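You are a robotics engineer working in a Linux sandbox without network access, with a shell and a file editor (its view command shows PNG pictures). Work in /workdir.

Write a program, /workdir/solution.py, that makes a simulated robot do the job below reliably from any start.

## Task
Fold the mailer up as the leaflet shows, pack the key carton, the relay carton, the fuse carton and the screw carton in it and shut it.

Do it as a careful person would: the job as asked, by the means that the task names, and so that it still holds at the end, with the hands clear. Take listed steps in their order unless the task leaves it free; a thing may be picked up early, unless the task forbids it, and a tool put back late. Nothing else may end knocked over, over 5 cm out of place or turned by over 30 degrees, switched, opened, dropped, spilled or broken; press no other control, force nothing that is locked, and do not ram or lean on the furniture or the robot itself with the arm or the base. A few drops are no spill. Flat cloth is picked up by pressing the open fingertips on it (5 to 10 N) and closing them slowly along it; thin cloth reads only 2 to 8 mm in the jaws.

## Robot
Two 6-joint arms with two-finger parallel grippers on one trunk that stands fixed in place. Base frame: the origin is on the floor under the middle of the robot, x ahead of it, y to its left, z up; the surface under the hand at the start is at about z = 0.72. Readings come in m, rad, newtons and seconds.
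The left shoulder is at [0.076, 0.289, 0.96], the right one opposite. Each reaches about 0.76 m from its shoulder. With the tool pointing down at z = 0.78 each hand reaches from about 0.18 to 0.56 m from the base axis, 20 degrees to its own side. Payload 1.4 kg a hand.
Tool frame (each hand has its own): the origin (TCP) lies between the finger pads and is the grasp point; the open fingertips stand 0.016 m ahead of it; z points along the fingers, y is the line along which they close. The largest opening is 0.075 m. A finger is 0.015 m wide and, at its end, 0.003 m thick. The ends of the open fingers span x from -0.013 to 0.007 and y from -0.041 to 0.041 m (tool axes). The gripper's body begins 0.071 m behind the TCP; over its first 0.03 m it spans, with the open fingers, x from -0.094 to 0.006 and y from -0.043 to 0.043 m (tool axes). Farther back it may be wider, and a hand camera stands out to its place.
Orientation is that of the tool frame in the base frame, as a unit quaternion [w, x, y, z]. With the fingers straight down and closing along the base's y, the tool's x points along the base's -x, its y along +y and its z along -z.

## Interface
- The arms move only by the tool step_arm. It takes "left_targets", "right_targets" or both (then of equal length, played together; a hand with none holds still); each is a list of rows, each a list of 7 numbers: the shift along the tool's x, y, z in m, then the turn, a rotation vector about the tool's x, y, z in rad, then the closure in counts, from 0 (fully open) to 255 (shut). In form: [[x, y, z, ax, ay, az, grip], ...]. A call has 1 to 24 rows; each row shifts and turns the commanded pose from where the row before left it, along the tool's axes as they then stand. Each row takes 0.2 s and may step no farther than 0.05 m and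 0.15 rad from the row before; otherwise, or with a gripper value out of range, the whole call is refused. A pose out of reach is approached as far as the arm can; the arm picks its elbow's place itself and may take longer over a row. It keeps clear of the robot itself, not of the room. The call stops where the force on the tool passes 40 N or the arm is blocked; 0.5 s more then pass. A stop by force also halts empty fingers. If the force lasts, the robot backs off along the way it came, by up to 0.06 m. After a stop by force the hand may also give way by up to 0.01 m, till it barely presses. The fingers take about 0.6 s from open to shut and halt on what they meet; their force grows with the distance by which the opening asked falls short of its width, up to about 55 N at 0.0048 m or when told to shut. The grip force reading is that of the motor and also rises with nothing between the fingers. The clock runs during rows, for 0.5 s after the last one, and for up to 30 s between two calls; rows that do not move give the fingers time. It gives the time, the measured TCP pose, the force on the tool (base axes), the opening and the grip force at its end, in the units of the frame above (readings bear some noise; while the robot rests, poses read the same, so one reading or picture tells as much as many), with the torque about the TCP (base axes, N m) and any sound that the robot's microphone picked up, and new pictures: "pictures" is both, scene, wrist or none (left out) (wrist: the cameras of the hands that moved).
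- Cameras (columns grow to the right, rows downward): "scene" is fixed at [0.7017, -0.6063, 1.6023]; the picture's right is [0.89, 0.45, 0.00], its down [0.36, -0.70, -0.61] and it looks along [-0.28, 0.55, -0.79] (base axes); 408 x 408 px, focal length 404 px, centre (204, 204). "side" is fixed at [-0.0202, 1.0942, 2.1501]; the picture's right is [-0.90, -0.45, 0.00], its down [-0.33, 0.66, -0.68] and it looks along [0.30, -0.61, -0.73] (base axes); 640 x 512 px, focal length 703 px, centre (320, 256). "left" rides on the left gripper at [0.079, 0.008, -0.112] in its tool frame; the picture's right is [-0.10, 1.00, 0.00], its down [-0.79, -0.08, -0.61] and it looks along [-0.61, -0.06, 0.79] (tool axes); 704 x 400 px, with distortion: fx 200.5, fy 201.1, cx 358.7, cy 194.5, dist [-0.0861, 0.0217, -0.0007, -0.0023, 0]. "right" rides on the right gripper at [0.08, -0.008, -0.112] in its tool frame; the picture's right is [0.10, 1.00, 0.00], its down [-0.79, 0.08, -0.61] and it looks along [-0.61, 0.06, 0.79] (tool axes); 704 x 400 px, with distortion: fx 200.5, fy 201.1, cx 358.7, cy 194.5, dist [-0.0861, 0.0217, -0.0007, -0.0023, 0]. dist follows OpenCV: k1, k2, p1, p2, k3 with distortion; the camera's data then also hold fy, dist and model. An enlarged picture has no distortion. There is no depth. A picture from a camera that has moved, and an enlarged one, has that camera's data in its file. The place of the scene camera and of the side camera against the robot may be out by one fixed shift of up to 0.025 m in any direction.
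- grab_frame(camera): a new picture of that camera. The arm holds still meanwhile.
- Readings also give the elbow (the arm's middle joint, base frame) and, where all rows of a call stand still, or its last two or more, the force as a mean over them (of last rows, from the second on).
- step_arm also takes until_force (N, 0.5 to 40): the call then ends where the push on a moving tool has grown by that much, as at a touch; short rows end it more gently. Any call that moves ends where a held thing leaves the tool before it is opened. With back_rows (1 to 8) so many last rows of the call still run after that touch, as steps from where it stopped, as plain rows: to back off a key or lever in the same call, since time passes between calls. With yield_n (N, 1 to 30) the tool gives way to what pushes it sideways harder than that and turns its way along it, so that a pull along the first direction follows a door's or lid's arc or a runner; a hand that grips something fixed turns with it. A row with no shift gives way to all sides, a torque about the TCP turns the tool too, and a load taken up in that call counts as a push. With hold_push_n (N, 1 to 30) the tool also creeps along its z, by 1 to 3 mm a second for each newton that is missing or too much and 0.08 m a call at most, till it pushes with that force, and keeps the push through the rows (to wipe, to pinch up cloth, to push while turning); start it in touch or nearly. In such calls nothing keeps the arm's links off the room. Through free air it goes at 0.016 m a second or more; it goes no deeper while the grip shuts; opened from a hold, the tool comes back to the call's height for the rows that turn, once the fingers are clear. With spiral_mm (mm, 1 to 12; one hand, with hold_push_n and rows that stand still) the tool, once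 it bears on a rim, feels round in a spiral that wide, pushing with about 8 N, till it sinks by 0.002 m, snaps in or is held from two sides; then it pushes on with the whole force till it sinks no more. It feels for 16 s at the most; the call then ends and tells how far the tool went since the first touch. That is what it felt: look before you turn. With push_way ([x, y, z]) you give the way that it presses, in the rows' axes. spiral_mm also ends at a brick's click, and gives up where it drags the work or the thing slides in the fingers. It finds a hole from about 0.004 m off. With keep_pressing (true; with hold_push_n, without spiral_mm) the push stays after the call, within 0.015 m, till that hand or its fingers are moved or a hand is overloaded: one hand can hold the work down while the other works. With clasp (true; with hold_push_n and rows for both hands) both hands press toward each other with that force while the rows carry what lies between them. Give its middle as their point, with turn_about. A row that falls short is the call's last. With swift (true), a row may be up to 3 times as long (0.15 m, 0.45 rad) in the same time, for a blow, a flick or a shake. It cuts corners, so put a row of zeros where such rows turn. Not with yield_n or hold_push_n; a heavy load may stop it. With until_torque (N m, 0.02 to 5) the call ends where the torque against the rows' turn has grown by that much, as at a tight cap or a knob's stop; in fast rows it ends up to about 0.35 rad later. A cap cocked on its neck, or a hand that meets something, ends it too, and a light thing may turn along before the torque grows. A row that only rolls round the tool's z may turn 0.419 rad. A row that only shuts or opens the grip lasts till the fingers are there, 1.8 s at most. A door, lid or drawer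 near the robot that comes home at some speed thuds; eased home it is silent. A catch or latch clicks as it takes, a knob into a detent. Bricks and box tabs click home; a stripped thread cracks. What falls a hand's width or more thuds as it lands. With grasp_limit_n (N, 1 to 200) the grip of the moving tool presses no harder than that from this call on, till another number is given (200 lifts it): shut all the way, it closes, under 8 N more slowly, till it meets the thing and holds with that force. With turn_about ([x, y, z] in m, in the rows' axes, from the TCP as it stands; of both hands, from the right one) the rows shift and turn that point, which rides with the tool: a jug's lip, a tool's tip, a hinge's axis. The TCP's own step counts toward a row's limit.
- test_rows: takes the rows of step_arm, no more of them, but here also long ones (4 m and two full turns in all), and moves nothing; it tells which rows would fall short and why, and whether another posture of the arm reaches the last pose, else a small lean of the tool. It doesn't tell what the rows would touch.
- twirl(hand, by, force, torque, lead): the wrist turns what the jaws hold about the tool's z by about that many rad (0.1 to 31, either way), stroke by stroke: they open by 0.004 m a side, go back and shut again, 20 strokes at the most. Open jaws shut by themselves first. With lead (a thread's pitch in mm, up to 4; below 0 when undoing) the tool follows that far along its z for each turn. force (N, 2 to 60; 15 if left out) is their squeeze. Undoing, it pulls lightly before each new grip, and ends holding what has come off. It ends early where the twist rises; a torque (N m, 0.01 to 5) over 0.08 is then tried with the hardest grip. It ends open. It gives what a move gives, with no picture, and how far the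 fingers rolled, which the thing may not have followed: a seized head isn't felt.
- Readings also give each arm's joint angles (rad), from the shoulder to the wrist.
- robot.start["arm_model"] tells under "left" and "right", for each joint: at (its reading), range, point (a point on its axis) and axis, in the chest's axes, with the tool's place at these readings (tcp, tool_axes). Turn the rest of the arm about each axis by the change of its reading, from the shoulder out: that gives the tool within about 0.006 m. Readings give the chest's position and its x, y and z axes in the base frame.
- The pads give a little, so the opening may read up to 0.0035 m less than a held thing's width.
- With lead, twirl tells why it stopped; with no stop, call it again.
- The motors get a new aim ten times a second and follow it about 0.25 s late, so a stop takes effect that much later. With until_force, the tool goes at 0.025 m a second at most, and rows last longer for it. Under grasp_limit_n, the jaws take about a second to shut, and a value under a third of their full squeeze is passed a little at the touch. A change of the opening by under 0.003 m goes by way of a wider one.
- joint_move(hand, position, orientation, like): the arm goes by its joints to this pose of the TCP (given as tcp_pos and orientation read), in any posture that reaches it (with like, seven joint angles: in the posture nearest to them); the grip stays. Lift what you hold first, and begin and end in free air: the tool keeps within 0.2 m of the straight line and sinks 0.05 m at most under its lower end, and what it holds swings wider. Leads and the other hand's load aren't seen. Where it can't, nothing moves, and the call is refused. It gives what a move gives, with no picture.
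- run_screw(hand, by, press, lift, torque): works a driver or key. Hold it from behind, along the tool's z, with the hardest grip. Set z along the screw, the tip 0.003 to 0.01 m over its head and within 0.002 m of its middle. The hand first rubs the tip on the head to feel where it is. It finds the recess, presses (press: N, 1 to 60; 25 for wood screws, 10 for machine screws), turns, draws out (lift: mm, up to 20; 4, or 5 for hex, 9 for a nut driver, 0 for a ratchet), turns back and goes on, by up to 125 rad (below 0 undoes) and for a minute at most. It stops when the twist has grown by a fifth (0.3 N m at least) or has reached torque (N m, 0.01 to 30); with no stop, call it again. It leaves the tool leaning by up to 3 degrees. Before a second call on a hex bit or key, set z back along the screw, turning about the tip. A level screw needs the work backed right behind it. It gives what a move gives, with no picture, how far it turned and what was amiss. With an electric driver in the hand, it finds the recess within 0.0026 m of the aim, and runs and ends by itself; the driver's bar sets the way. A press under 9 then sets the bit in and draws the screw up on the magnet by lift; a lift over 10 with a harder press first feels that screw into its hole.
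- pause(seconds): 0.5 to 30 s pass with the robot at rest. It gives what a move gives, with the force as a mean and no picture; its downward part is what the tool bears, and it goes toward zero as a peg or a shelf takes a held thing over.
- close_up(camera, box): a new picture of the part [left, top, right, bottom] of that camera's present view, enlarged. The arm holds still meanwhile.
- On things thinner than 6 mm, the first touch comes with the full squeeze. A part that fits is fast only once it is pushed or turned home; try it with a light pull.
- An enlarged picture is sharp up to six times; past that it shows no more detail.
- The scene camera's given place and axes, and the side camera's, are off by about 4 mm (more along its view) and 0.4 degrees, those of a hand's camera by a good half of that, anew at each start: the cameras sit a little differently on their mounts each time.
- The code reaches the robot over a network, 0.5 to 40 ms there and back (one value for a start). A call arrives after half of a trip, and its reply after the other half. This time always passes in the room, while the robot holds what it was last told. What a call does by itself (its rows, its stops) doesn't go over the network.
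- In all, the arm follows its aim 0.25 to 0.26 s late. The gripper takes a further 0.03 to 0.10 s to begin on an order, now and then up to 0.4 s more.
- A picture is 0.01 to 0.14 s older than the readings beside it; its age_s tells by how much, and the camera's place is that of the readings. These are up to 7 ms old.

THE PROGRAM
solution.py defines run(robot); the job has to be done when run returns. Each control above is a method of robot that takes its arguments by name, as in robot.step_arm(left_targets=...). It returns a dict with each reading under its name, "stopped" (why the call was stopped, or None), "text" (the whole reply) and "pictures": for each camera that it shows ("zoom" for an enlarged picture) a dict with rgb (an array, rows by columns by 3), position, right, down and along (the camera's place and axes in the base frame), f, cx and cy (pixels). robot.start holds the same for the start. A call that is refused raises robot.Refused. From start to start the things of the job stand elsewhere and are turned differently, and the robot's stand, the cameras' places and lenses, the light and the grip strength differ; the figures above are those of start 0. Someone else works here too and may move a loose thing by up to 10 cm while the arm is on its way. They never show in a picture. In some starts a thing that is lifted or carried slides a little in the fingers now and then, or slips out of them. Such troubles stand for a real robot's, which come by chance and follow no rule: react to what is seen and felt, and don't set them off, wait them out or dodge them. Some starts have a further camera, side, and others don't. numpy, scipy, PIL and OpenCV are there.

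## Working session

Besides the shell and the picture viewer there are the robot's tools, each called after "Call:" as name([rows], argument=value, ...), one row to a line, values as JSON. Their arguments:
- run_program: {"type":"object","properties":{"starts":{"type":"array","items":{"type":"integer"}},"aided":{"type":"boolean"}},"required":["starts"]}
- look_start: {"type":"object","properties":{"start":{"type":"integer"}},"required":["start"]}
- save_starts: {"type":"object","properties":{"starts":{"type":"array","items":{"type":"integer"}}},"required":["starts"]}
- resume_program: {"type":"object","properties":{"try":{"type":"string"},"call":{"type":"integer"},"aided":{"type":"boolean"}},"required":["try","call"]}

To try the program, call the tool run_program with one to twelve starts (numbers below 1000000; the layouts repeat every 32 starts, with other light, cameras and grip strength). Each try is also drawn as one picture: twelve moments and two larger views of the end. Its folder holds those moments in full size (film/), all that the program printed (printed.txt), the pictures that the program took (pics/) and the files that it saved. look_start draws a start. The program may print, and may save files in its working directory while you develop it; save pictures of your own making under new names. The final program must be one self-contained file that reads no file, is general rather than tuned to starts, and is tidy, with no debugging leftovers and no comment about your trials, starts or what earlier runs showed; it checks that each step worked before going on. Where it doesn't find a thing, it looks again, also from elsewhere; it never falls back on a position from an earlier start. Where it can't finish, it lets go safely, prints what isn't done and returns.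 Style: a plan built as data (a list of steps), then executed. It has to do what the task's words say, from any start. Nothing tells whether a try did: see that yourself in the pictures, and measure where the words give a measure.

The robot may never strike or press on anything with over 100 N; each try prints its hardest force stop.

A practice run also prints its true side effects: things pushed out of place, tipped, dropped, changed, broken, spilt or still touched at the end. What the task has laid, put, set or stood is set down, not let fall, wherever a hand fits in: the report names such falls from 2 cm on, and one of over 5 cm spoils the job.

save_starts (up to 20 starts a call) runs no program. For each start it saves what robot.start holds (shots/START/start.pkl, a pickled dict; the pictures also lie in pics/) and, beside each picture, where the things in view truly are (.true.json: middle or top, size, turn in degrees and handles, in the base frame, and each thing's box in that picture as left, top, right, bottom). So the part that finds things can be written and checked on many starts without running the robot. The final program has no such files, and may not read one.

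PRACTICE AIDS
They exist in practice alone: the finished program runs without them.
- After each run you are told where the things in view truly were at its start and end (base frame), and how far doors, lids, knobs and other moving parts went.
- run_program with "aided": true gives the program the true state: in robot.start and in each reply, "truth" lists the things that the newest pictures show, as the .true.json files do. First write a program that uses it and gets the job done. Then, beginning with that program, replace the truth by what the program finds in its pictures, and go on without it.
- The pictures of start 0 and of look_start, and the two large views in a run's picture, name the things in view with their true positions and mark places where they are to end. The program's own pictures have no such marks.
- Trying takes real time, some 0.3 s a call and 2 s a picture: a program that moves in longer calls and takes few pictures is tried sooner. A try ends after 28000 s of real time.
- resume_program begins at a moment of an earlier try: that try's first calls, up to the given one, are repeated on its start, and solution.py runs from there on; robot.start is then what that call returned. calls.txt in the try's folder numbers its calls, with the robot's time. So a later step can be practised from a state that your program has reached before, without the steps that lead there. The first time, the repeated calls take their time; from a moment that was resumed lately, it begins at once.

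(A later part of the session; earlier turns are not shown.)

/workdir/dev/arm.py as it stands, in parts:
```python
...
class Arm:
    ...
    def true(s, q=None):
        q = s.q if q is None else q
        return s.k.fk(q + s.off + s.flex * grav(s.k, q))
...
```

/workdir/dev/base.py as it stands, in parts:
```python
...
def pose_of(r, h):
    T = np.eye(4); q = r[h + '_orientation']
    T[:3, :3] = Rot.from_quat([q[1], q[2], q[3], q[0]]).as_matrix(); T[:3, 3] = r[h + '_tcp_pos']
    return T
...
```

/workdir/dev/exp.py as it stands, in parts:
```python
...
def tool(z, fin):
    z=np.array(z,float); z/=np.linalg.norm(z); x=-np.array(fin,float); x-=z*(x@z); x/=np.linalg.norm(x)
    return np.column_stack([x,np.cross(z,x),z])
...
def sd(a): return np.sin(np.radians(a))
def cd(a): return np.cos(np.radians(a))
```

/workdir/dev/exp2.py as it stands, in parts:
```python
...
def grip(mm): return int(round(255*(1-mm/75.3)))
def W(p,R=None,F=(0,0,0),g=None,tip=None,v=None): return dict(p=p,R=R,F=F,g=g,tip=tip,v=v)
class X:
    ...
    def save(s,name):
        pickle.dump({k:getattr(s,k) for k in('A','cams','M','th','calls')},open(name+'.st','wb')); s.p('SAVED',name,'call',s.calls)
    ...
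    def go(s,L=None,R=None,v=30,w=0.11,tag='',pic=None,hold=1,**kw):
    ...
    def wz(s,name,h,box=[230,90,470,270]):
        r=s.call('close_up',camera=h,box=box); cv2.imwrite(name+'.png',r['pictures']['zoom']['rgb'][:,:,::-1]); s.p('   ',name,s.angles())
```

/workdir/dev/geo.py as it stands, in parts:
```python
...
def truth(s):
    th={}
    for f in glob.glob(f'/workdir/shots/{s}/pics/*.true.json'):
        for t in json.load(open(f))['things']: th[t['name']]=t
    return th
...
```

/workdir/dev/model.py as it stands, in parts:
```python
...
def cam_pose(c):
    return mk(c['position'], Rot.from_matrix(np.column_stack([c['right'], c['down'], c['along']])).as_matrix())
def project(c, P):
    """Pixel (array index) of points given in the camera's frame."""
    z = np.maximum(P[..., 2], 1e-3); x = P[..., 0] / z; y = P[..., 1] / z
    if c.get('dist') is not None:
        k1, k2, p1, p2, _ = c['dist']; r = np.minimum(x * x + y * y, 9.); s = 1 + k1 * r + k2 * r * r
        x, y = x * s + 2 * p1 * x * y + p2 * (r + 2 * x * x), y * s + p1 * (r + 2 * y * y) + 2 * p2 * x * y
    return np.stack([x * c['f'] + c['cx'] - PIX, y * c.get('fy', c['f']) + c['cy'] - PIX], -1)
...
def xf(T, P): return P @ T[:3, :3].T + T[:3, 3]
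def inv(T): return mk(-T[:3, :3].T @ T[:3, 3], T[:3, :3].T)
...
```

```bash
cd /workdir; cat dev/exp.py | head -60; cat dev/pnp0.py dev/calfit.py dev/mkcal.py dev/mont.py dev/geo.py; cat runs/013_start27/log.txt; cat runs/014_start27/log.txt
```

```text
import sys; sys.path.insert(0,'/workdir/dev')
from base import *
import json
SH={'mailer':'M','mailer front wall':'F','mailer back wall':'B','mailer lid':'lid','mailer tuck flap':'tuck'}
def short(n):
    if n in SH: return SH[n]
    return ''.join(w[0] for w in n.split()[1:]) if n.startswith('mailer ') else n[:3]
def tool(z, fin):
    z=np.array(z,float); z/=np.linalg.norm(z); x=-np.array(fin,float); x-=z*(x@z); x/=np.linalg.norm(x)
    return np.column_stack([x,np.cross(z,x),z])
TIP=np.array([-0.003,0,0.016])
class X:
    def __init__(s, robot, state=None):
        s.robot=robot; s.r=robot.start
        s.cmd={h:pose_of(s.r,h) for h in ('left','right')}; s.g={'left':0,'right':0}; s.n=0
        st0=pickle.load(open('/workdir/shots/0/start.pkl','rb')); s.K={h:Kin(st0,h) for h in ('left','right')}; s.log=open('full.txt','w')
        s.data=[]; s.th={}; s.upd(s.r); s.setM()
    def upd(s,r):
        s.log.write(r['text']+'\n\n'); s.log.flush()
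        s.r=r if 'left_tcp_pos' in r else s.r
        s.new={t['name']:t for t in r.get('truth',[])}; s.th.update(s.new)
    def setM(s):
        if 'mailer' in s.th:
            m=s.th['mailer']; s.M=mk([*m['centre'][:2],0.72],Rz(m['yaw']))
    def P(s,p,R,tip=TIP):
        Rw=s.M[:3,:3]@R
        return mk(s.M[:3,:3]@np.array(p)/1e3+s.M[:3,3]-Rw@tip,Rw)
    def tip(s,h,T=None):
        T=pose_of(s.r,h) if T is None else T
        return s.M[:3,:3].T@(T[:3,3]+T[:3,:3]@TIP-s.M[:3,3])*1e3
    def go(s,left=None,right=None,gl=None,gr=None,v=0.04,w=0.14,tag='',pic=None,hold=0,**kw):
        rows={}
        for h,path,g in (('left',left,gl),('right',right,gr)):
            if g is not None: s.g[h]=g
            if path is None:
                if g is None: continue
                path=s.cmd[h]
            if not isinstance(path,list): path=[path]
            rr=[]; A=s.cmd[h]
            for B in path: rr+=rows_between(A,B,s.g[h],v,w); A=B
            rows[h]=rr; s.cmd[h]=A
            q,e=s.K[h].ik(A); mg=s.K[h].margin(q)
            if e>1e-3 or mg.min()<0.03 or q[2]<0.5: print('  !! reach',h,np.round(q,2),round(e,4))
        n=max(len(x) for x in rows.values())+hold
        for h in rows: rows[h]+=[[0]*6+[s.g[h]]]*(n-len(rows[h]))
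        for i in range(0,n,24):
            k=dict(kw)
            if pic and i+24>=n: k['pictures']=pic
            r=s.robot.step_arm(**{h+'_targets':rows[h][i:i+24] for h in rows},**k); s.upd(r)
            if r['stopped'] or 'out of reach' in r['text']:
                for h in rows: s.cmd[h]=pose_of(r,h)
                break
        else:
            s.data.append(({h:s.cmd[h].copy() for h in s.cmd},{k:v for k,v in r.items() if k!='pictures'})); pickle.dump(s.data,open('data.pkl','wb'))
        o=f"{tag} t={r['t']} "
        for h in rows:
            o+=f"{h[0].upper()} tip{np.round(s.tip(h)).astype(int).tolist()} e{np.round(s.tip(h)-s.tip(h,s.cmd[h])).astype(int).tolist()} F{np.round(s.M[:3,:3].T@r[h+'_force']).astype(int).tolist()} "
        if r['stopped']: o+='STOP '+r['stopped'][11:70]
        extra=[l for l in r['text'].split('\n') if not l.startswith(('left_','right_','t:','chest','stopped')) and 'joints allow' not in l]
        if extra: o+=' | '+' '.join(extra)[:300]
import sys; sys.path.insert(0,'/workdir/dev')
from exp import *
from model import *
import model
def flatfit(c,CM,draw=None):
    img=c['rgb'].astype(np.float32); img=cv2.GaussianBlur(img,(0,0),.6); H,W=img.shape[:2]
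    E=EDGES[EDGES[:,5]==0]; P=np.c_[E[:,1:3],np.full(len(E),THICK)]; D=np.c_[E[:,3:5],np.zeros(len(E))]
    for rad in (30,20,14,10,6,4,3,2,2):
        Pc=xf(CM,P); u=project(c,Pc); t=project(c,xf(CM,P+D*1e-4))-u; t/=np.linalg.norm(t,axis=1)[:,None]+1e-12; n=np.c_[-t[:,1],t[:,0]]
        s=np.arange(-rad-3,rad+3.01,.5); v=sample(img,u[:,None]+n[:,None]*s[None,:,None])
        ch=(v[...,0]-v[...,2])/(v.sum(-1)+30)
        g=v[:,4:-8,0]-v[:,8:-4,0]; ok=(ch[:,2:-10]>.08)&((ch[:,12:]<-.05)|(rad<5)&(v[:,9:-3,0]<.6*v[:,2:-10,0]))
        g2=g*ok*np.exp(-.5*(s[6:-6]/rad/1.2)**2); k=g2.argmax(1); i=np.arange(len(k)); good=(g2[i,k]>15)&(k>0)&(k<g.shape[1]-1)&(Pc[:,2]>.03)&(u>4).all(1)&(u[:,0]<W-5)&(u[:,1]<H-5)
        k=np.clip(k,1,g.shape[1]-2); a,b,d=g[i,k-1],g[i,k],g[i,k+1]; off=s[6:-6][k]+.5*np.clip(.5*(a-d)/(a-2*b+d-1e-6),-1,1)
        tgt=(u*n).sum(1)+off
        for it in range(4):
            f=lambda T:(project(c,xf(T,P[good]))*n[good]).sum(1)-tgt[good]
            r=f(CM); J=np.stack([(f(twist(e*1e-5)@CM)-r)/1e-5 for e in np.eye(6)],1); w=1/(1+(r/max(.5,rad/3))**2)
            CM=twist(-np.linalg.solve(J.T@(J*w[:,None])+np.eye(6)*1e2,J.T@(w*r)))@CM
    if draw:
        im=cv2.resize(c['rgb'],None,fx=2,fy=2,interpolation=cv2.INTER_CUBIC)
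        for p,gd in zip(project(c,xf(CM,P)),good): cv2.circle(im,tuple(np.round((p+.5)*2-.5).astype(int).tolist()),1,(0,255,0) if gd else (255,0,0),-1)
        cv2.imwrite(draw,im[:,:,::-1])
    return CM,good.sum(),np.median(np.abs(r))
if __name__=='__main__':
  st=pickle.load(open('/workdir/shots/0/start.pkl','rb')); K={h:Kin(st,h) for h in('left','right')}
  out=[]
  for run,M in (('010_start27',mk([.419,-.052,.72],Rz(-100))),('010_start10',mk([.415,-.019,.72],Rz(-94)))):
    for k,(h,r) in enumerate(pickle.load(open(f'/workdir/runs/{run}/shots.pkl','rb'))):
        c=r['pictures'][h]; C=cam_pose(c); CM,n,e=flatfit(c,inv(C)@M,'/workdir/v/a.png' if k==3 else None)
        T=pose_of(r,h); Tt=M@inv(CM)@inv(C)@T; d=inv(T)@Tt
        print(run[-2:],h[0],n,round(e,2),*err(T,Tt),'tool',np.round(d[:3,3]*1e3,1),np.round(Rot.from_matrix(d[:3,:3]).as_rotvec(degrees=True),1))
        out.append((run,h,np.array(r[h+'_joint angles'])[[0,1,3,4,5,6]],T,Tt,inv(T)@C))
  pickle.dump(out,open('/workdir/dev/cal.pkl','wb'))
import sys; sys.path.insert(0,'/workdir/dev')
from exp import *
from model import *
from scipy.optimize import least_squares
st=pickle.load(open('/workdir/shots/0/start.pkl','rb')); K={h:Kin(st,h) for h in('left','right')}
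cal=pickle.load(open('/workdir/dev/cal.pkl','rb'))
def grav(k,q):
    T,A,P,Ts=k.fk(q,True)
    ms=[(1,1.3,(P[1]+P[2])/2),(2,1.0,(P[2]+P[3])/2),(3,.45,P[4]),(4,.4,P[5]),(5,.65,xf(T,np.array([-.04,0,-.08])))]
    return np.array([sum(m*A[j]@np.cross(p-P[j],[0,0,-9.81]) for l,m,p in ms if l>=j) for j in range(6)])
for run in ('010_start27','010_start10'):
  data=pickle.load(open(f'/workdir/runs/{run}/data.pkl','rb'))
  for h in K:
    d=[c for c in cal if c[0]==run and c[1]==h]; k=K[h]
    qs=[k.ik(c[3],c[2])[0] for c in d]; G=[grav(k,q) for q in qs]
    idx=[1+2*i for i in range(14)] if h=='left' else [30+2*i for i in range(14)]
    S=[np.sign(k.ik(data[i][0][h],q)[0]-q) for i,q in zip(idx,qs)]
    for name,use in (('cam',[0,0,0,0]),('off',[1,0,0,0]),('off+flex',[1,1,0,0]),('+gsign',[1,1,1,0]),('+dir',[1,1,0,1]),('all',[1,1,1,1])):
        def res(p,prior=True):
            o=[]
            for c,q,g,s in zip(d,qs,G,S):
                qq=q+use[0]*p[:6]+use[1]*p[12:18]*g+use[2]*p[18:24]*np.tanh(g/.1)+use[3]*p[24:30]*s
                e=inv(c[4])@mk(p[30:33],Rz(p[33]*100))@k.fk(qq)@twist(p[6:12]); o.append(np.r_[e[:3,3]*1e3,Rot.from_matrix(e[:3,:3]).as_rotvec()*200])
            o=np.array(o)
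            return np.r_[o.ravel(),p[:6]/.03*.5,p[6:9]/.003*.5,p[9:12]/.005*.5,p[12:18]/.005*.5,p[18:30]/.01*.5,p[30:32]/.002*.5,p[32]/.0002,p[33]/.003*.5] if prior else o
        p=least_squares(res,np.zeros(34)).x; o=res(p,False)
        print(run[-2:],h,name,np.round(np.sqrt((o**2).mean(0)),2), 'off',np.round(p[:6]*1e3),*(['cam',np.round(p[6:12]*1e3,1),'flex',np.round(p[12:18]*1e3,1),'gs',np.round(p[18:24]*1e3),'dir',np.round(p[24:30]*1e3)] if name=='all' else []))
import sys; sys.path.insert(0,'/workdir/dev')
from arm import *
from scipy.optimize import least_squares
cal=pickle.load(open('/workdir/dev/cal.pkl','rb'))
for n in (27,10):
  st=pickle.load(open(f'/workdir/shots/{n}/start.pkl','rb')); out={}
  for h in ('left','right'):
    d=[c for c in cal if c[0]==f'010_start{n}' and c[1]==h]; k=Kin(st,h); G=[grav(k,c[2]) for c in d]
    def res(p):
        o=[]
        for c,g in zip(d,G):
            e=inv(c[4])@k.fk(c[2]+p[:6]+(FLEX+p[12:18])*g)@twist(p[6:12]); o.append(np.r_[e[:3,3]*1e3,Rot.from_matrix(e[:3,:3]).as_rotvec()*200])
        return np.r_[np.ravel(o),p[:6]/.03*.5,p[6:9]/.002*.5,p[9:12]/.004*.5,p[12:18]/.001*.5]
    p=least_squares(res,np.zeros(18)).x; print(n,h,np.round(p*1e3,1),res(p)[:84].std())
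    out[h]=(p[:6],FLEX+p[12:18],twist(p[6:12]),np.zeros(6))
  pickle.dump(out,open(f'/workdir/dev/cal{n}.pkl','wb'))
import sys,glob,cv2,numpy as np,os
# usage: mont.py pattern cols scale [rundir]
pat=sys.argv[1]; cols=int(sys.argv[2]); sc=float(sys.argv[3])
run=sys.argv[4] if len(sys.argv)>4 else max(glob.glob('/workdir/runs/*'),key=lambda p:int(os.path.basename(p).split('_')[0]))
fs=sum([sorted(glob.glob(run+'/'+p)) for p in pat.split(',')],[])
ims=[]
for f in fs:
    im=cv2.imread(f); im=(255*(im/255.)**0.8).astype(np.uint8); im=cv2.resize(im,None,fx=sc,fy=sc,interpolation=cv2.INTER_AREA if sc<1 else cv2.INTER_CUBIC)
    cv2.putText(im,os.path.basename(f)[:-4],(3,14),0,0.5,(0,255,255),1); ims.append(im)
H=max(i.shape[0] for i in ims); W=max(i.shape[1] for i in ims)
o=np.zeros((H*((len(ims)+cols-1)//cols),W*cols,3),np.uint8)
for k,i in enumerate(ims): o[k//cols*H:k//cols*H+i.shape[0],k%cols*W:k%cols*W+i.shape[1]]=i
cv2.imwrite('/workdir/v/a.png',o); print(run,len(ims),o.shape)
import json,glob,pickle,numpy as np
from collections import defaultdict
A=defaultdict(list)
def truth(s):
    th={}
    for f in glob.glob(f'/workdir/shots/{s}/pics/*.true.json'):
        for t in json.load(open(f))['things']: th[t['name']]=t
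    return th
if __name__=='__main__':
  for s in range(32):
    th=truth(s)
    m=th['mailer']; c=np.array(m['centre']); y=np.radians(m['yaw'])
    # refine yaw with lid/front wall centre
    num=0;den=0
    for n,sg in (('mailer lid',1),('mailer tuck flap',1),('mailer front wall',-1),('mailer back wall',1)):
        if n in th:
            d=(np.array(th[n]['centre'])-c)[:2]*sg; a=np.arctan2(d[1],d[0])-np.pi/2; a=(a-y+np.pi)%(2*np.pi)-np.pi
            w=d@d; num+=a*w; den+=w
    y+=num/den if den else 0
    R=np.array([[np.cos(y),np.sin(y),0],[-np.sin(y),np.cos(y),0],[0,0,1]])
    for n,t in th.items():
        if n.startswith('mailer '):
            for k in ('centre','pivot','top'):
                if k in t: A[n,k].append(R@(np.array(t[k])-c))
            if 'handles' in t: A[n,'handle'].append(R@(np.array(t['handles'][0])-c))
            if 'axis' in t: A[n,'axis'].append(R@np.array(t['axis'])/1000)
  for k in sorted(A): print(k,len(A[k]),np.round(np.mean(A[k],0)*1000,1),np.round(np.std(A[k],0)*1000,1))
flick t=10.4 R[208,0,27] e[-25,0,7] F[1,3,-1] 
down t=12.4 R[242,-1,0] e[0,-1,-1] F[0,0,2] 
under t=13.7 R[234,-2,1] e[1,-2,0] F[7,0,4] 
arc(10,20) t=15.4 R[232,-2,18] e[3,-2,-1] F[5,-1,-1] 
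    z00  riw=4 row=4 rwt=5 M[0,0,1],-100,0
arc(30,45) t=17.5 R[223,-3,38] e[9,-3,-4] F[7,-1,0] 
    z01  riw=13 row=6 rwt=14 M[0,0,1],-100,0
arc(60,75) t=19.9 R[195,-3,52] e[8,-3,-7] F[2,0,0] 
    z02  riw=13 row=9 rwt=39 M[0,0,1],-100,0
arc(90,) t=21.4 R[181,-3,52] e[11,-3,-9] F[2,-1,0] 
    z03  riw=14 row=13 rwt=44 M[0,0,1],-100,0
rel t=22.7 R[252,-2,39] e[2,-2,-1] F[-1,1,1]  riw=3 rwt=19 M[0,0,1],-100,0
    z06  riw=3 rwt=19 M[0,0,1],-100,0
 look  riw=3 rwt=19 M[0,0,1],-100,0
SAVED s2 call 21
pre t=4.2 L[-82,-1,39] e[-2,-1,-1] F[0,-1,1] R[71,-130,40] e[1,0,0] F[0,-1,1] 
low t=5.7 L[-81,-1,10] e[-1,-1,0] F[-1,0,0] R[71,-131,9] e[1,-1,-1] F[1,-1,0] 
press t=7.6 L[-84,-4,1] e[-4,-4,-2] F[-1,1,18] R[73,-132,-3] e[3,-3,-3] F[0,0,2] 
    z00   M[0,0,1],-100,0
push t=9.1 R[72,-124,-2] e[2,1,-2] F[2,-8,-2] 
    z01   M[0,0,1],-100,0
SAVED s1 call 6
arc(5,10) t=10.4 R[57,-90,19] e[-13,33,9] F[0,-1,-1] 
    z10   M[0,1,1],-100,0
arc(20,) t=11.8 R[53,-85,27] e[-17,36,6] F[0,-1,-1] 
    z11   M[0,1,1],-100,0
arc(30,45) t=13.9 R[59,-77,45] e[-11,29,1] F[1,0,0] 
    z12   M[0,1,1],-100,0
arc(60,) t=15.4 R[63,-71,52] e[-7,22,-2] F[0,0,-1] 
    z13   M[0,1,1],-100,0
rel t=16.8 R[69,-128,48] e[-1,2,-2] F[0,1,0]   M[0,1,1],-100,0
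SAVED s2 call 15
```

View /workdir/start0/pics/000_scene.png

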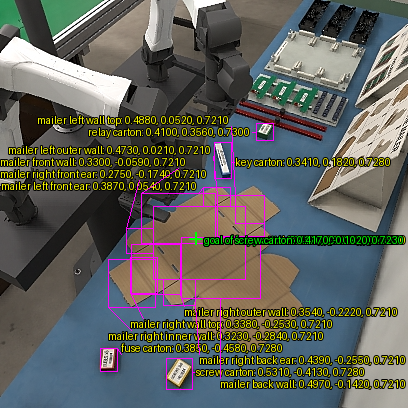

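```bash
cd /workdir; python3 dev/layouts.py | head -50; python3 -c "
import json
t=json.load(open('shots/27/pics/000_scene.true.json')) if False else None
import glob;print(glob.glob('shots/27/*'),glob.glob('shots/27/pics/*'))"
```

```text
['shots/27/start.pkl', 'shots/27/pics'] ['shots/27/pics/000_scene.png', 'shots/27/pics/000_left.json', 'shots/27/pics/000_left.png', 'shots/27/pics/000_side.true.json', 'shots/27/pics/000_scene.json', 'shots/27/pics/000_scene.true.json', 'shots/27/pics/000_right.true.json', 'shots/27/pics/000_right.png', 'shots/27/pics/000_left.true.json', 'shots/27/pics/000_side.json', 'shots/27/pics/000_right.json', 'shots/27/pics/000_side.png']
```

```bash
cd /workdir; cat dev/layouts.py dev/ortho.py | head -70; ls v; cd dev; python3 -c "
from geo import *
for n,t in truth(10).items():
    if not n.startswith('mailer ') or 'lid' in n or 'inside' in n: print(t)
"
```

```text
import pickle,cv2,numpy as np,sys
sys.path.insert(0,'/workdir/dev')
from geo import truth
def proj(c,P):
    d=P-c['position']; z=d@c['along']; x=d@c['right']/z; y=d@c['down']/z
    if 'dist' in c:
        k1,k2,p1,p2,_=c['dist']; r=x*x+y*y; s=1+k1*r+k2*r*r
        x,y=x*s+2*p1*x*y+p2*(r+2*x*x),y*s+p1*(r+2*y*y)+2*p2*x*y
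    u=np.stack([x*c['f']+c['cx'],y*c.get('fy',c['f'])+c['cy']],-1); u[z<0]=-100
    return u
S=280
Y,X=np.meshgrid(np.arange(0.7,-0.7,-1/S),np.arange(0.9,0.0,-1/S))
P=np.stack([X,Y,X*0+.722],-1)
ims=[]
for s in range(32):
    pics=pickle.load(open(f'shots/{s}/start.pkl','rb'))['pictures']
    out=np.zeros(X.shape+(3,),np.uint8); best=np.zeros(X.shape)-9
    for n in ('side','scene','left','right'):
        c=pics[n]; u=(proj(c,P)-.5).astype(np.float32); im=cv2.remap(c['rgb'],u[...,0],u[...,1],cv2.INTER_LINEAR)
        H,W=c['rgb'].shape[:2]; m=(u>0).all(-1)&(u[...,0]<W-1)&(u[...,1]<H-1)
        hsv=cv2.cvtColor(im,cv2.COLOR_RGB2HSV)
        sc=(hsv[...,1]>70)*(hsv[...,2]>50)*2.+{'side':0.3,'scene':.2,'left':.1,'right':.1}[n]; m&=sc>best; out[m]=im[m]; best[m]=sc[m]
    for x in (.2,.3,.4,.5,.6): cv2.line(out,(int(.68*S),int((.9-x)*S)),(int(.72*S),int((.9-x)*S)),(255,255,0),1)
    for y in (.3,-.3): cv2.circle(out,(int((.7-y)*S),int(.84*S)),int(.5*S),(255,0,255),1)
    cv2.putText(out,str(s),(3,20),0,.7,(255,255,0),2); ims.append(out)
for k,n in ((0,'a'),(16,'b')): cv2.imwrite(f'v/{n}.png',np.vstack([np.hstack(ims[k+i*4:k+i*4+4]) for i in range(4)])[:,:,::-1])
import pickle,cv2,numpy as np
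def proj(c,P):
    d=P-c['position']; z=d@c['along']
    return np.stack([d@c['right']/z*c['f']+c['cx'], d@c['down']/z*c['f']+c['cy']],-1)
S=2.4
xs=np.arange(-260,260,1/S); ys=np.arange(320,-140,-1/S)
X,Y=np.meshgrid(xs,ys); y=np.radians(-116.0)
P=np.stack([.413+(np.cos(y)*X-np.sin(y)*Y)/1e3,-.1+(np.sin(y)*X+np.cos(y)*Y)/1e3,X*0+.723],-1)
out=np.zeros(X.shape+(3,),np.uint8)
p=pickle.load(open('shots/0/start.pkl','rb'))['pictures']['scene']
for c in [p]+[pickle.load(open(f'runs/004_start0/b{k}.pkl','rb')) for k in range(6)]:
    u=(proj(c,P)-0.5).astype(np.float32)
    im=cv2.remap(c['rgb'],u[...,0],u[...,1],cv2.INTER_CUBIC); m=(u>2).all(-1)&(u<405).all(-1)
    out[m]=im[m]
cv2.imwrite('v/a.png',out[:,:,::-1])
ims=[cv2.resize(pickle.load(open(f'runs/004_start0/g{k}.pkl','rb'))['rgb'],None,fx=1.3,fy=1.3,interpolation=cv2.INTER_CUBIC) for k in range(5)]
ims=[(255*(i/255.)**0.6).astype(np.uint8) for i in ims]
cv2.imwrite('v/b.png',np.vstack([np.hstack(ims[:3]),np.hstack(ims[3:]+[ims[0]*0])])[:,:,::-1])
a.png
b.png
{'name': 'mailer', 'centre': [0.415, -0.019, 0.721], 'size': [0.206, 0.123, 0.003], 'yaw': -94.0, 'tilt': 0, 'foot_top_z': [0.72, 0.723], 'box': [265, 152, 370, 205]}
{'name': 'key carton', 'centre': [0.373, 0.353, 0.728], 'size': [0.138, 0.024, 0.016], 'yaw': -39.0, 'tilt': 0, 'foot_top_z': [0.72, 0.736], 'box': [467, 111, 537, 177]}
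{'name': 'mailer inside', 'top': [0.419, -0.019, 0.723], 'size': [0.162, 0.096], 'yaw': -94.0}
{'name': 'relay carton', 'centre': [0.602, 0.263, 0.73], 'size': [0.05, 0.036, 0.021], 'yaw': -55.0, 'tilt': 0, 'foot_top_z': [0.72, 0.741]}
{'name': 'fuse carton', 'centre': [0.545, -0.371, 0.728], 'size': [0.042, 0.03, 0.016], 'yaw': -46.0, 'tilt': 0, 'foot_top_z': [0.72, 0.736], 'box': [199, 229, 217, 245]}
{'name': 'screw carton', 'centre': [0.38, -0.424, 0.728], 'size': [0.046, 0.034, 0.016], 'yaw': -112.0, 'tilt': 0, 'foot_top_z': [0.72, 0.736], 'box': [131, 182, 161, 201]}
```

```bash
cd /workdir; python3 dev/layouts.py; python3 -c "
import cv2
a=cv2.imread('v/a.png'); b=cv2.imread('v/b.png'); print(a.shape)
import numpy as np
o=np.vstack([a,b]); o=(255*(o/255.)**0.75).astype('uint8'); cv2.imwrite('v/layouts.png',cv2.resize(o,None,fx=.85,fy=.85,interpolation=cv2.INTER_AREA))"
```

```text
(1008, 1568, 3)
```

View /workdir/v/layouts.png

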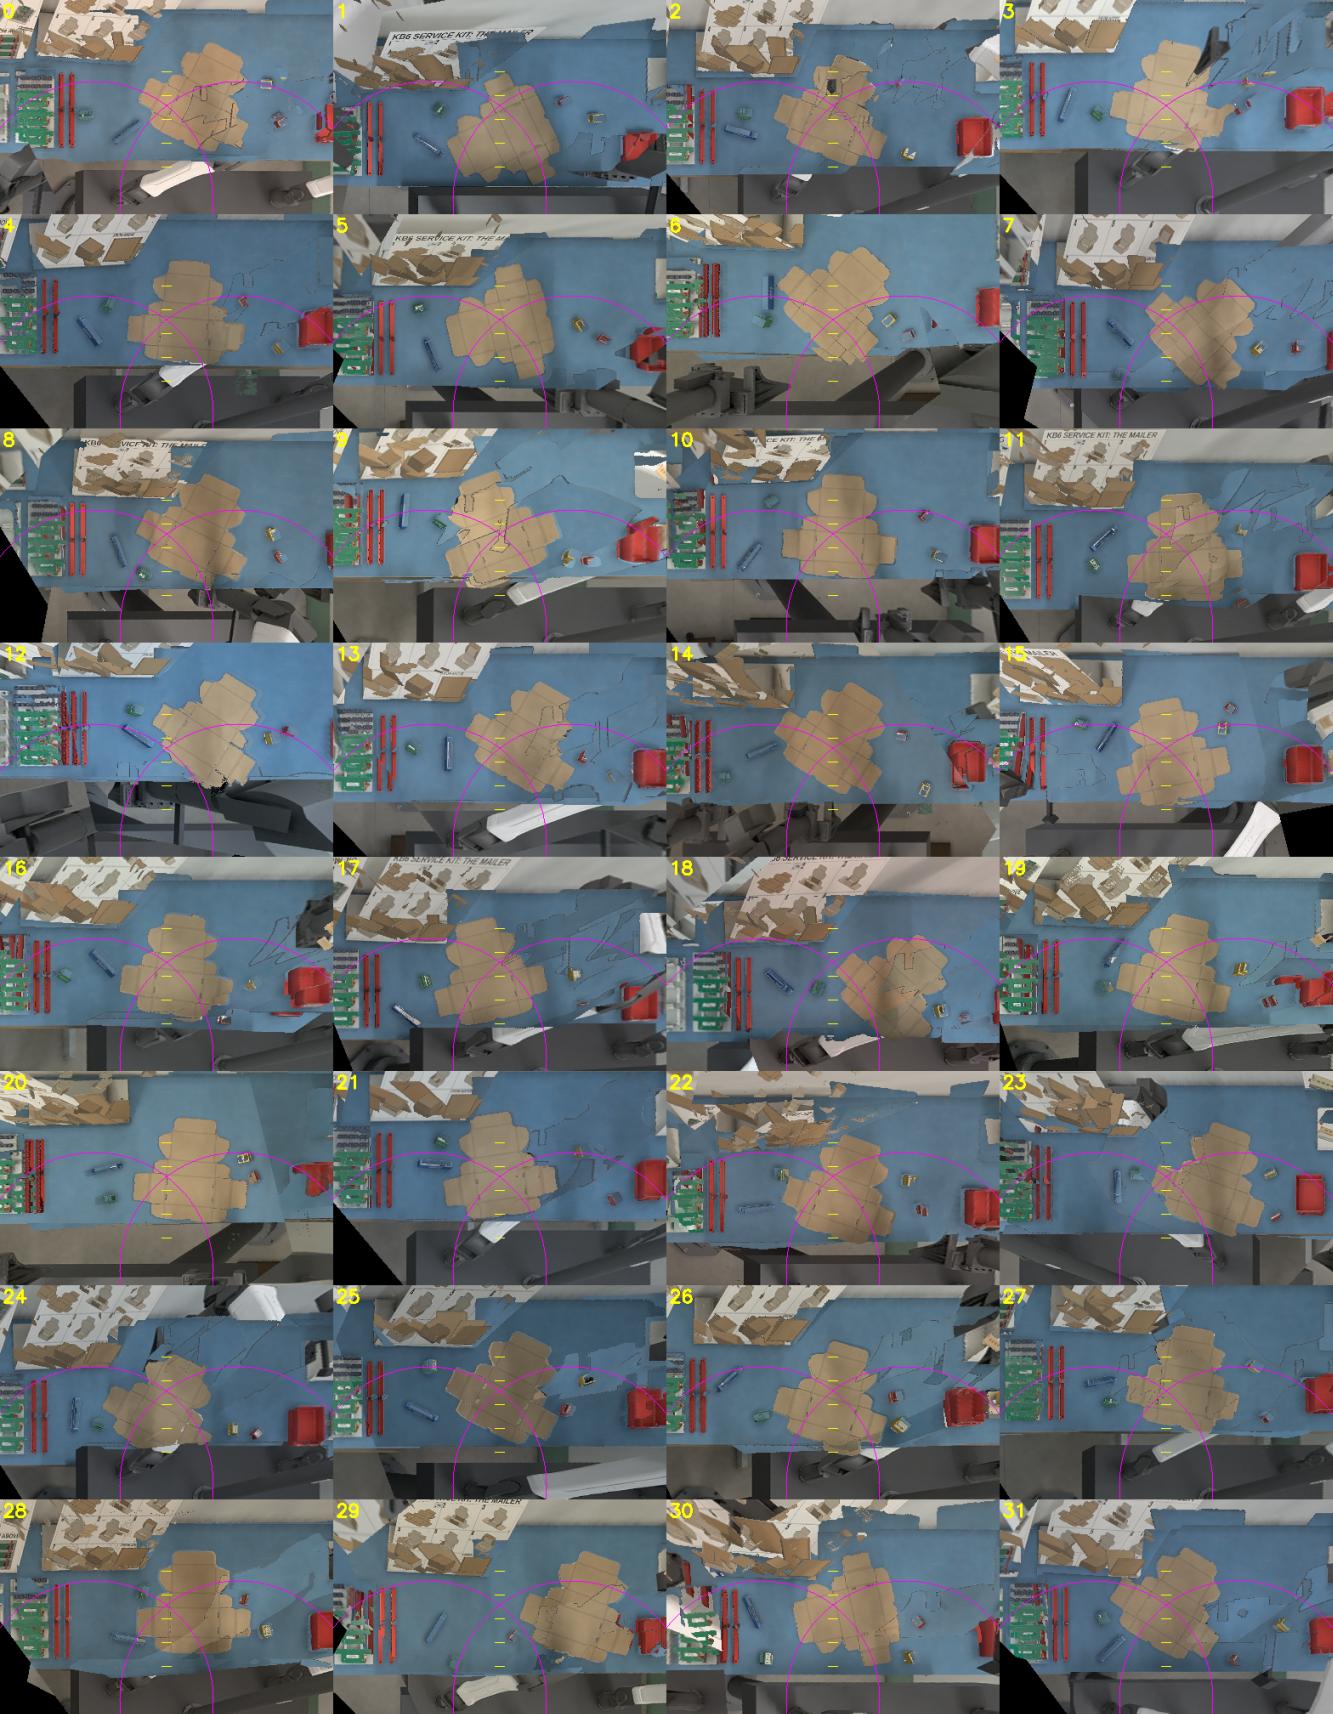

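```bash
cd /workdir; cat > solution.py <<'E'
import sys; sys.path.insert(0,'/workdir/dev')
from exp2 import *
def which(robot):
    m=[t for t in robot.start['truth'] if t['name']=='mailer'][0]
    return 10 if abs(m['yaw']+94)<2 else 27
def fold(x,X0,a,dF=0):
    return W([X0,-61.5-45*cd(a)-2*sd(a),45*sd(a)-2*cd(a)+1.4])
def run(robot):
    n=which(robot)
    x=X(robot,pickle.load(open(f'/workdir/dev/cal{n}.pkl','rb')))
    RL=tool([sd(30),sd(10),-cd(30)],[0,1,0])
    def RR(t): return tool([0,sd(t),-cd(t)],[-1,0,0])
    b=[290,110,410,190]; B=[200,40,520,280]
    if n==10:
        t=[-0.003,0.030,0.016]
        x.go(W([-70,10,40],RL,g=255),W([60,-130,40],RR(7),g=grip(60),tip=t),tag='pre')
        x.go(W([-70,10,10]),W([60,-130,10]),v=10,tag='low')
        x.go(W([-70,10,3],F=[0,0,-16]),W([60,-129,0],F=[0,0,-2]),v=4,tag='press',hold=2)
        x.wz('z00','right',B)
        x.go(R=W([60,-124,0],F=[0,7,-1]),v=2,tag='push',hold=2)
        x.wz('z01','right',B)
        x.save('s1')
        x.go(R=[W([60,-124,4],F=[0,7,1])],v=4,tag='up4');x.wz('z02','right',B)
        x.go(R=[W([60,-123,12],F=[0,6,1])],v=4,tag='up12');x.wz('z03','right',B)
        x.go(R=[W([60,-112,20],F=[0,3,0])],v=5,tag='fw');x.wz('z04','right',B)
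        x.go(R=[W([60,-95,30],F=[0,1,0])],v=5,tag='fw');x.wz('z05','right',B)
        x.save('s2')
    else:
        x.go(R=W([0,0,40],tool([0,0,-1],[0,1,0]),g=0),L=W([-150,0,150]),tag='pre')
        x.go(R=W([0,0,8]),v=10,tag='low')
        x.go(R=W([0,0,3],F=[0,0,-8]),v=4,tag='press',hold=2)
        x.go(R=W([0,40,3],F=[0,5,-8]),v=5,tag='drag',hold=2)
        x.wz('z00','right',B)
        x.go(R=W([0,40,3],tool([0,0,-1],[-sd(20),cd(20),0]),F=[0,0,-8]),w=.04,tag='turn',hold=2)
        x.wz('z01','right',B)
        x.go(R=W([0,40,40]),tag='up',pic='wrist')
E
cat > dev/show.sh <<'E'
#!/bin/bash
cd /workdir; n=$(ls runs | sort -n | tail -1 | cut -d_ -f1)
for r in runs/${n}_*; do echo "== $r"; cat $r/log.txt; grep -A12 Traceback $r/printed.txt | tail -8; done
[ -n "$1" ] && python3 dev/mont.py "$1" ${2:-3} ${3:-0.7} $(ls -d runs/${n}_start${4}* | head -1)
exit 0
E
```

```text
(no output)
```

Call:
run_program(starts=[10,27], aided=true)

```text
start 10: the program ran to its end; ended at 14 s after 14 calls; force stops 0; side effects: kit box is still touched; picture: runs/015_start10/film.png
truly, at the start (base frame, m): mailer middle [0.415, -0.019, 0.721], turned -94.0 degrees; key carton middle [0.373, 0.353, 0.728], turned -39.0 degrees; mailer inside top [0.419, -0.019, 0.723], turned -94.0 degrees; relay carton middle [0.602, 0.263, 0.73], turned -55.0 degrees; fuse carton middle [0.545, -0.371, 0.728], turned -46.0 degrees; screw carton middle [0.38, -0.424, 0.728], turned -112.0 degrees; mailer right wall top middle [0.404, -0.189, 0.721], turned to 0.0 degrees (shut 90.0, open 0.0); mailer right front ear middle [0.315, -0.14, 0.721], turned to -0.0 degrees (shut 90.0, open 0.0); mailer right inner wall middle [0.402, -0.223, 0.721], turned to 0.0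 degrees (shut 90.0, open 0.0); mailer right outer wall middle [0.406, -0.154, 0.721], turned to 0.0 degrees (shut 90.0, open 0.0); mailer left front ear middle [0.331, 0.114, 0.721], turned to -0.0 degrees (shut 90.0, open 0.0); mailer right back ear middle [0.498, -0.152, 0.721], turned to 0.0 degrees (shut 90.0, open 0.0); mailer front wall middle [0.322, -0.013, 0.721], turned to 0.0 degrees (shut 90.0, open 0.0); mailer left outer wall middle [0.423, 0.116, 0.721], turned to 0.0 degrees (shut 90.0, open 0.0); mailer left wall top middle [0.425, 0.151, 0.721], turned to 0.0 degrees (shut 90.0, open 0.0); mailer back wall middle [0.508, -0.025, 0.721], turned to -0.0 degrees (shut 90.0, open 0.0)
truly, at the end (base frame, m): mailer middle [0.415, -0.019, 0.721], turned -93.0 degrees; key carton middle [0.373, 0.353, 0.728], turned -39.0 degrees; mailer inside top [0.419, -0.019, 0.723], turned -93.0 degrees; relay carton middle [0.602, 0.263, 0.73], turned -55.0 degrees; fuse carton middle [0.545, -0.371, 0.728], turned -46.0 degrees; screw carton middle [0.38, -0.424, 0.728], turned -112.0 degrees; mailer left outer wall middle [0.423, 0.116, 0.722], turned to 0.0 degrees (shut 90.0, open 0.0); mailer front wall middle [0.323, -0.014, 0.722], turned to 0.2 degrees (shut 90.0, open 0.0); mailer right front ear middle [0.316, -0.141, 0.722], turned to 0.0 degrees (shut 90.0, open 0.0); mailer left wall top middle [0.425, 0.151, 0.722], turned to -0.0 degrees (shut 90.0, open 0.0); mailer left back ear middle [0.514, 0.103, 0.722], turned to 0.0 degrees (shut 90.0, open 0.0); mailer right outer wall middle [0.408, -0.154, 0.722], turned to 0.1 degrees (shut 90.0, open 0.0); mailer left front ear middle [0.331, 0.113, 0.722], turned to 0.0 degrees (shut 90.0, open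 0.0); mailer back wall middle [0.508, -0.024, 0.722], turned to 0.0 degrees (shut 90.0, open 0.0); mailer left inner wall middle [0.427, 0.185, 0.722], turned to -0.0 degrees (shut 90.0, open 0.0); mailer right wall top middle [0.406, -0.189, 0.722], turned to -0.0 degrees (shut 90.0, open 0.0)
truly, parts that move: mailer right wall top turns from 90 (shut) to 0 (open) degrees: 0 at the start, 0 to 0 on the way, -0 at the end; mailer right front ear turns from 90 (shut) to 0 (open) degrees: -0 at the start, -0 to -0 on the way, 0 at the end; mailer right inner wall turns from 90 (shut) to 0 (open) degrees: 0 at the start, 0 to 0 on the way, 0 at the end; mailer right outer wall turns from 90 (shut) to 0 (open) degrees: 0 at the start, 0 to 0.1 on the way, 0.1 at the end; mailer left front ear turns from 90 (shut) to 0 (open) degrees: -0 at the start, -0 to -0 on the way, 0 at the end; mailer right back ear turns from 90 (shut) to 0 (open) degrees: 0 at the start, 0 to 0 on the way, 0 at the end; mailer front wall turns from 90 (shut) to 0 (open) degrees: 0 at the start, 0 to 0.2 on the way, 0.2 at the end; mailer left outer wall turns from 90 (shut) to 0 (open) degrees: 0 at the start, 0 to 0 on the way, 0 at the end

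start 27: the program ran to its end; ended at 13 s after 8 calls; force stops 0; side effects: none; picture: runs/015_start27/film.png
truly, at the start (base frame, m): mailer middle [0.419, -0.052, 0.721], turned -100.0 degrees; key carton middle [0.485, 0.297, 0.728], turned 101.0 degrees; mailer inside top [0.423, -0.053, 0.723], turned -100.0 degrees; relay carton middle [0.398, 0.259, 0.73], turned 90.0 degrees; fuse carton middle [0.338, -0.397, 0.728], turned -48.0 degrees; screw carton middle [0.555, -0.352, 0.728], turned -123.0 degrees; mailer right outer wall middle [0.395, -0.185, 0.721], turned to 0.0 degrees (shut 90.0, open 0.0); mailer right front ear middle [0.306, -0.161, 0.721], turned to -0.0 degrees (shut 90.0, open 0.0); mailer right wall top middle [0.389, -0.219, 0.721], turned to 0.0 degrees (shut 90.0, open 0.0); mailer right inner wall middle [0.383, -0.253, 0.721], turned to 0.0 degrees (shut 90.0, open 0.0); mailer right back ear middle [0.487, -0.194, 0.721], turned to 0.0 degrees (shut 90.0, open 0.0); mailer front wall middle [0.327, -0.036, 0.721], turned to 0.0 degrees (shut 90.0, open 0.0); mailer back wall middle [0.511, -0.068, 0.721], turned to -0.0 degrees (shut 90.0, open 0.0); mailer right lid wing middle [0.581, -0.198, 0.721], turned to 0.0 degrees (shut 90.0, open 0.0); display circuit board middle [0.363, 0.619, 0.738], turned -91.0 degrees; hold-down bar middle [0.48, 0.463, 0.735], turned -90.0 degrees
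truly, at the end (base frame, m): mailer middle [0.425, -0.053, 0.721], turned -100.0 degrees; key carton middle [0.485, 0.297, 0.728], turned 101.0 degrees; mailer inside top [0.429, -0.053, 0.723], turned -100.0 degrees; relay carton middle [0.398, 0.259, 0.73], turned 90.0 degrees; fuse carton middle [0.338, -0.397, 0.728], turned -48.0 degrees; screw carton middle [0.555, -0.352, 0.728], turned -123.0 degrees; mailer back wall middle [0.517, -0.069, 0.722], turned to 0.0 degrees (shut 90.0, open 0.0); mailer front wall middle [0.334, -0.036, 0.722], turned to 0.1 degrees (shut 90.0, open 0.0); mailer right outer wall middle [0.401, -0.185, 0.722], turned to 0.1 degrees (shut 90.0, open 0.0); mailer left outer wall middle [0.449, 0.08, 0.722], turned to 0.0 degrees (shut 90.0, open 0.0); mailer right back ear middle [0.493, -0.194, 0.722], turned to 0.0 degrees (shut 90.0, open 0.0); mailer left back ear middle [0.538, 0.056, 0.722], turned to 0.0 degrees (shut 90.0, open 0.0); mailer lid middle [0.607, -0.086, 0.722], turned to -0.0 degrees (shut 90.0, open 0.0); mailer left wall top middle [0.456, 0.115, 0.722], turned to 0.0 degrees (shut 90.0, open 0.0); mailer left inner wall middle [0.462, 0.148, 0.722], turned to -0.0 degrees (shut 90.0, open 0.0); mailer right wall top middle [0.395, -0.22, 0.722], turned to -0.0 degrees (shut 90.0, open 0.0)
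truly, parts that move: mailer right outer wall turns from 90 (shut) to 0 (open) degrees: 0 at the start, 0 to 0.1 on the way, 0.1 at the end; mailer right front ear turns from 90 (shut) to 0 (open) degrees: -0 at the start, -0 to -0 on the way, 0 at the end; mailer right wall top turns from 90 (shut) to 0 (open) degrees: 0 at the start, 0 to 0 on the way, -0 at the end; mailer right inner wall turns from 90 (shut) to 0 (open) degrees: 0 at the start, 0 to 0 on the way, 0 at the end; mailer right back ear turns from 90 (shut) to 0 (open) degrees: 0 at the start, 0 to 0 on the way, 0 at the end; mailer front wall turns from 90 (shut) to 0 (open) degrees: 0 at the start, 0 to 0.1 on the way, 0.1 at the end; mailer back wall turns from 90 (shut) to 0 (open) degrees: -0 at the start, -0 to -0 on the way, 0 at the end; mailer right lid wing turns from 90 (shut) to 0 (open) degrees: 0 at the start, 0 to 0 on the way, 0 at the end
```

```bash
cd /workdir; dev/show.sh 'z*.png' 3 0.6 10
```

```text
== runs/015_start10
pre t=3.6 L[-70,12,40] e[0,2,0] F[-1,-1,0] R[61,-131,40] e[1,-1,0] F[0,0,0] 
low t=5.2 L[-71,9,9] e[-1,-1,-1] F[0,0,1] R[61,-132,11] e[1,-2,1] F[0,-1,0] 
press t=7.3 L[-75,3,1] e[-5,-7,-2] F[1,1,18] R[63,-132,-3] e[3,-3,-3] F[0,-1,2] 
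    z00   M[0,0,1],-94,0
push t=8.9 R[65,-126,-1] e[5,-2,-1] F[1,-10,1] 
    z01   M[0,0,1],-94,0
SAVED s1 call 6
up4 t=10.1 R[65,-125,0] e[5,-1,-4] F[1,-9,-5] 
    z02   M[0,0,1],-94,0
up12 t=11.4 R[64,-126,2] e[4,-3,-10] F[0,-6,-7] 
    z03   M[0,0,1],-94,0
fw t=12.8 R[53,-96,24] e[-7,16,4] F[0,0,-1] 
    z04   M[0,0,1],-93,0
fw t=14.4 R[57,-89,30] e[-3,6,0] F[1,-2,1] 
    z05   M[0,0,1],-93,0
SAVED s2 call 14
== runs/015_start27
pre t=3.6 L[-150,0,152] e[0,0,2] F[-1,-2,0] R[-2,0,40] e[-2,0,0] F[2,-2,0] 
low t=5.1 R[0,-2,8] e[0,-2,0] F[0,0,1] 
press t=6.6 R[2,-2,3] e[2,-2,0] F[2,0,11] 
drag t=9.3 R[2,41,3] e[2,1,0] F[2,-7,8] 
    z00   M[0,6,1],-100,0
turn t=12.1 R[0,41,3] e[0,1,0] F[1,0,8] 
    z01   M[0,6,1],-100,0
up t=13.4 R[0,37,37] e[0,-3,-3] F[0,0,-1]   M[0,6,1],-100,0
runs/015_start10 6 (476, 1266, 3)
```

View /workdir/v/a.png

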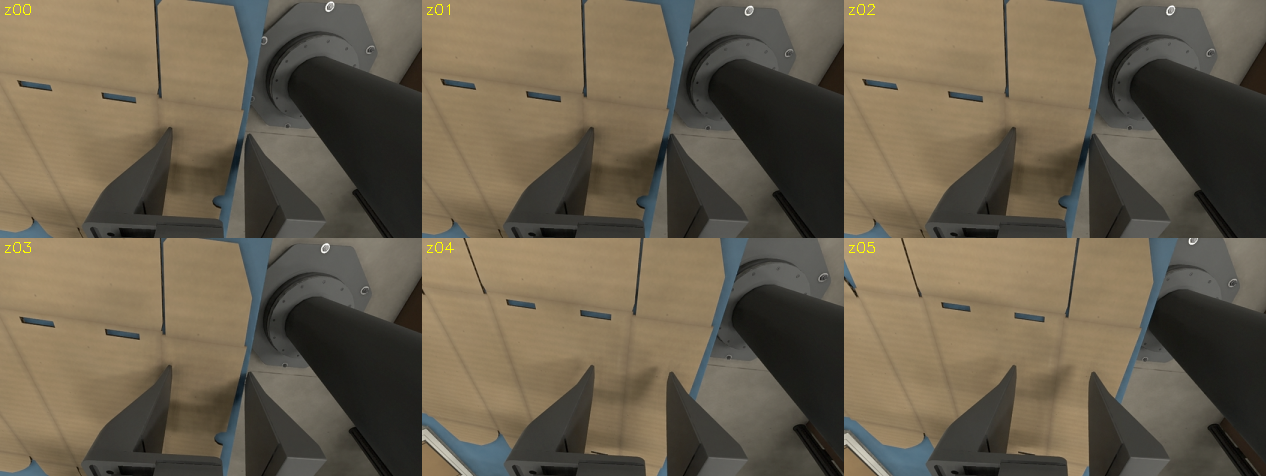

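```bash
cd /workdir/dev; cat > t1.py <<'E'
from model import *
ims=[]
for s in range(32):
    st=pickle.load(open(f'/workdir/shots/{s}/start.pkl','rb'))
    for h in('left','right'):
        c=st['pictures'][h]; T=inv(pose_of(st,h))@cam_pose(c)
        if s<5: print(s,h,np.round(T[:3,3]*1e3,1),np.round(Rot.from_matrix(T[:3,:3]).as_euler('xyz',degrees=True),2),c['f'],c['fy'],c['cx'],c['cy'],c['dist'],st[h+'_finger_gap'])
        if s<9:
            im=cv2.resize(c['rgb'][140:230,280:440],None,fx=2.5,fy=2.5,interpolation=cv2.INTER_CUBIC)
            for y in(-.0376,.0376):
                u=project(c,xf(inv(T),np.array([.003,y,.016])))
                cv2.circle(im,tuple(np.round((u+.5-[280,140])*2.5).astype(int).tolist()),2,(255,0,0),-1)
            ims.append(im)
o=np.vstack([np.hstack(ims[i:i+3]) for i in range(0,18,3)])
cv2.imwrite('/workdir/v/a.png',(255*(o[:,:,::-1]/255.)**.7).astype('uint8'))
E
python3 t1.py
```

```text
0 left [  79.5    8.2 -112.6] [-37.75   0.04  95.51] 200.5 201.1 358.7 194.5 [-0.0861  0.0217 -0.0007 -0.0023  0.    ] 0.0753
0 right [  80.2   -8.8 -110.7] [-37.75   0.14  84.37] 200.5 201.1 358.7 194.5 [-0.0861  0.0217 -0.0007 -0.0023  0.    ] 0.0753
1 left [  79.3    7.7 -112.4] [-37.78   0.06  95.63] 200.5 201.1 358.7 194.5 [-0.0861  0.0217 -0.0007 -0.0023  0.    ] 0.0747
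1 right [  79.7   -7.2 -111. ] [-37.73   0.12  84.4 ] 200.5 201.1 358.7 194.5 [-0.0861  0.0217 -0.0007 -0.0023  0.    ] 0.0751
2 left [  79.7    7.6 -112.6] [-37.81  -0.01  95.64] 200.5 201.1 358.7 194.5 [-0.0861  0.0217 -0.0007 -0.0023  0.    ] 0.0751
2 right [  79.8   -7.4 -111.2] [-37.76   0.09  84.36] 200.5 201.1 358.7 194.5 [-0.0861  0.0217 -0.0007 -0.0023  0.    ] 0.0748
3 left [  79.7    7.7 -112.4] [-37.81  -0.14  95.56] 200.5 201.1 358.7 194.5 [-0.0861  0.0217 -0.0007 -0.0023  0.    ] 0.075
3 right [  78.8   -7.7 -111.1] [-37.73  -0.11  84.36] 200.5 201.1 358.7 194.5 [-0.0861  0.0217 -0.0007 -0.0023  0.    ] 0.0752
4 left [  79.6    7.7 -112.5] [-37.72   0.03  95.74] 200.5 201.1 358.7 194.5 [-0.0861  0.0217 -0.0007 -0.0023  0.    ] 0.075
4 right [  79.    -7.  -110.9] [-37.88   0.04  84.58] 200.5 201.1 358.7 194.5 [-0.0861  0.0217 -0.0007 -0.0023  0.    ] 0.0748
```

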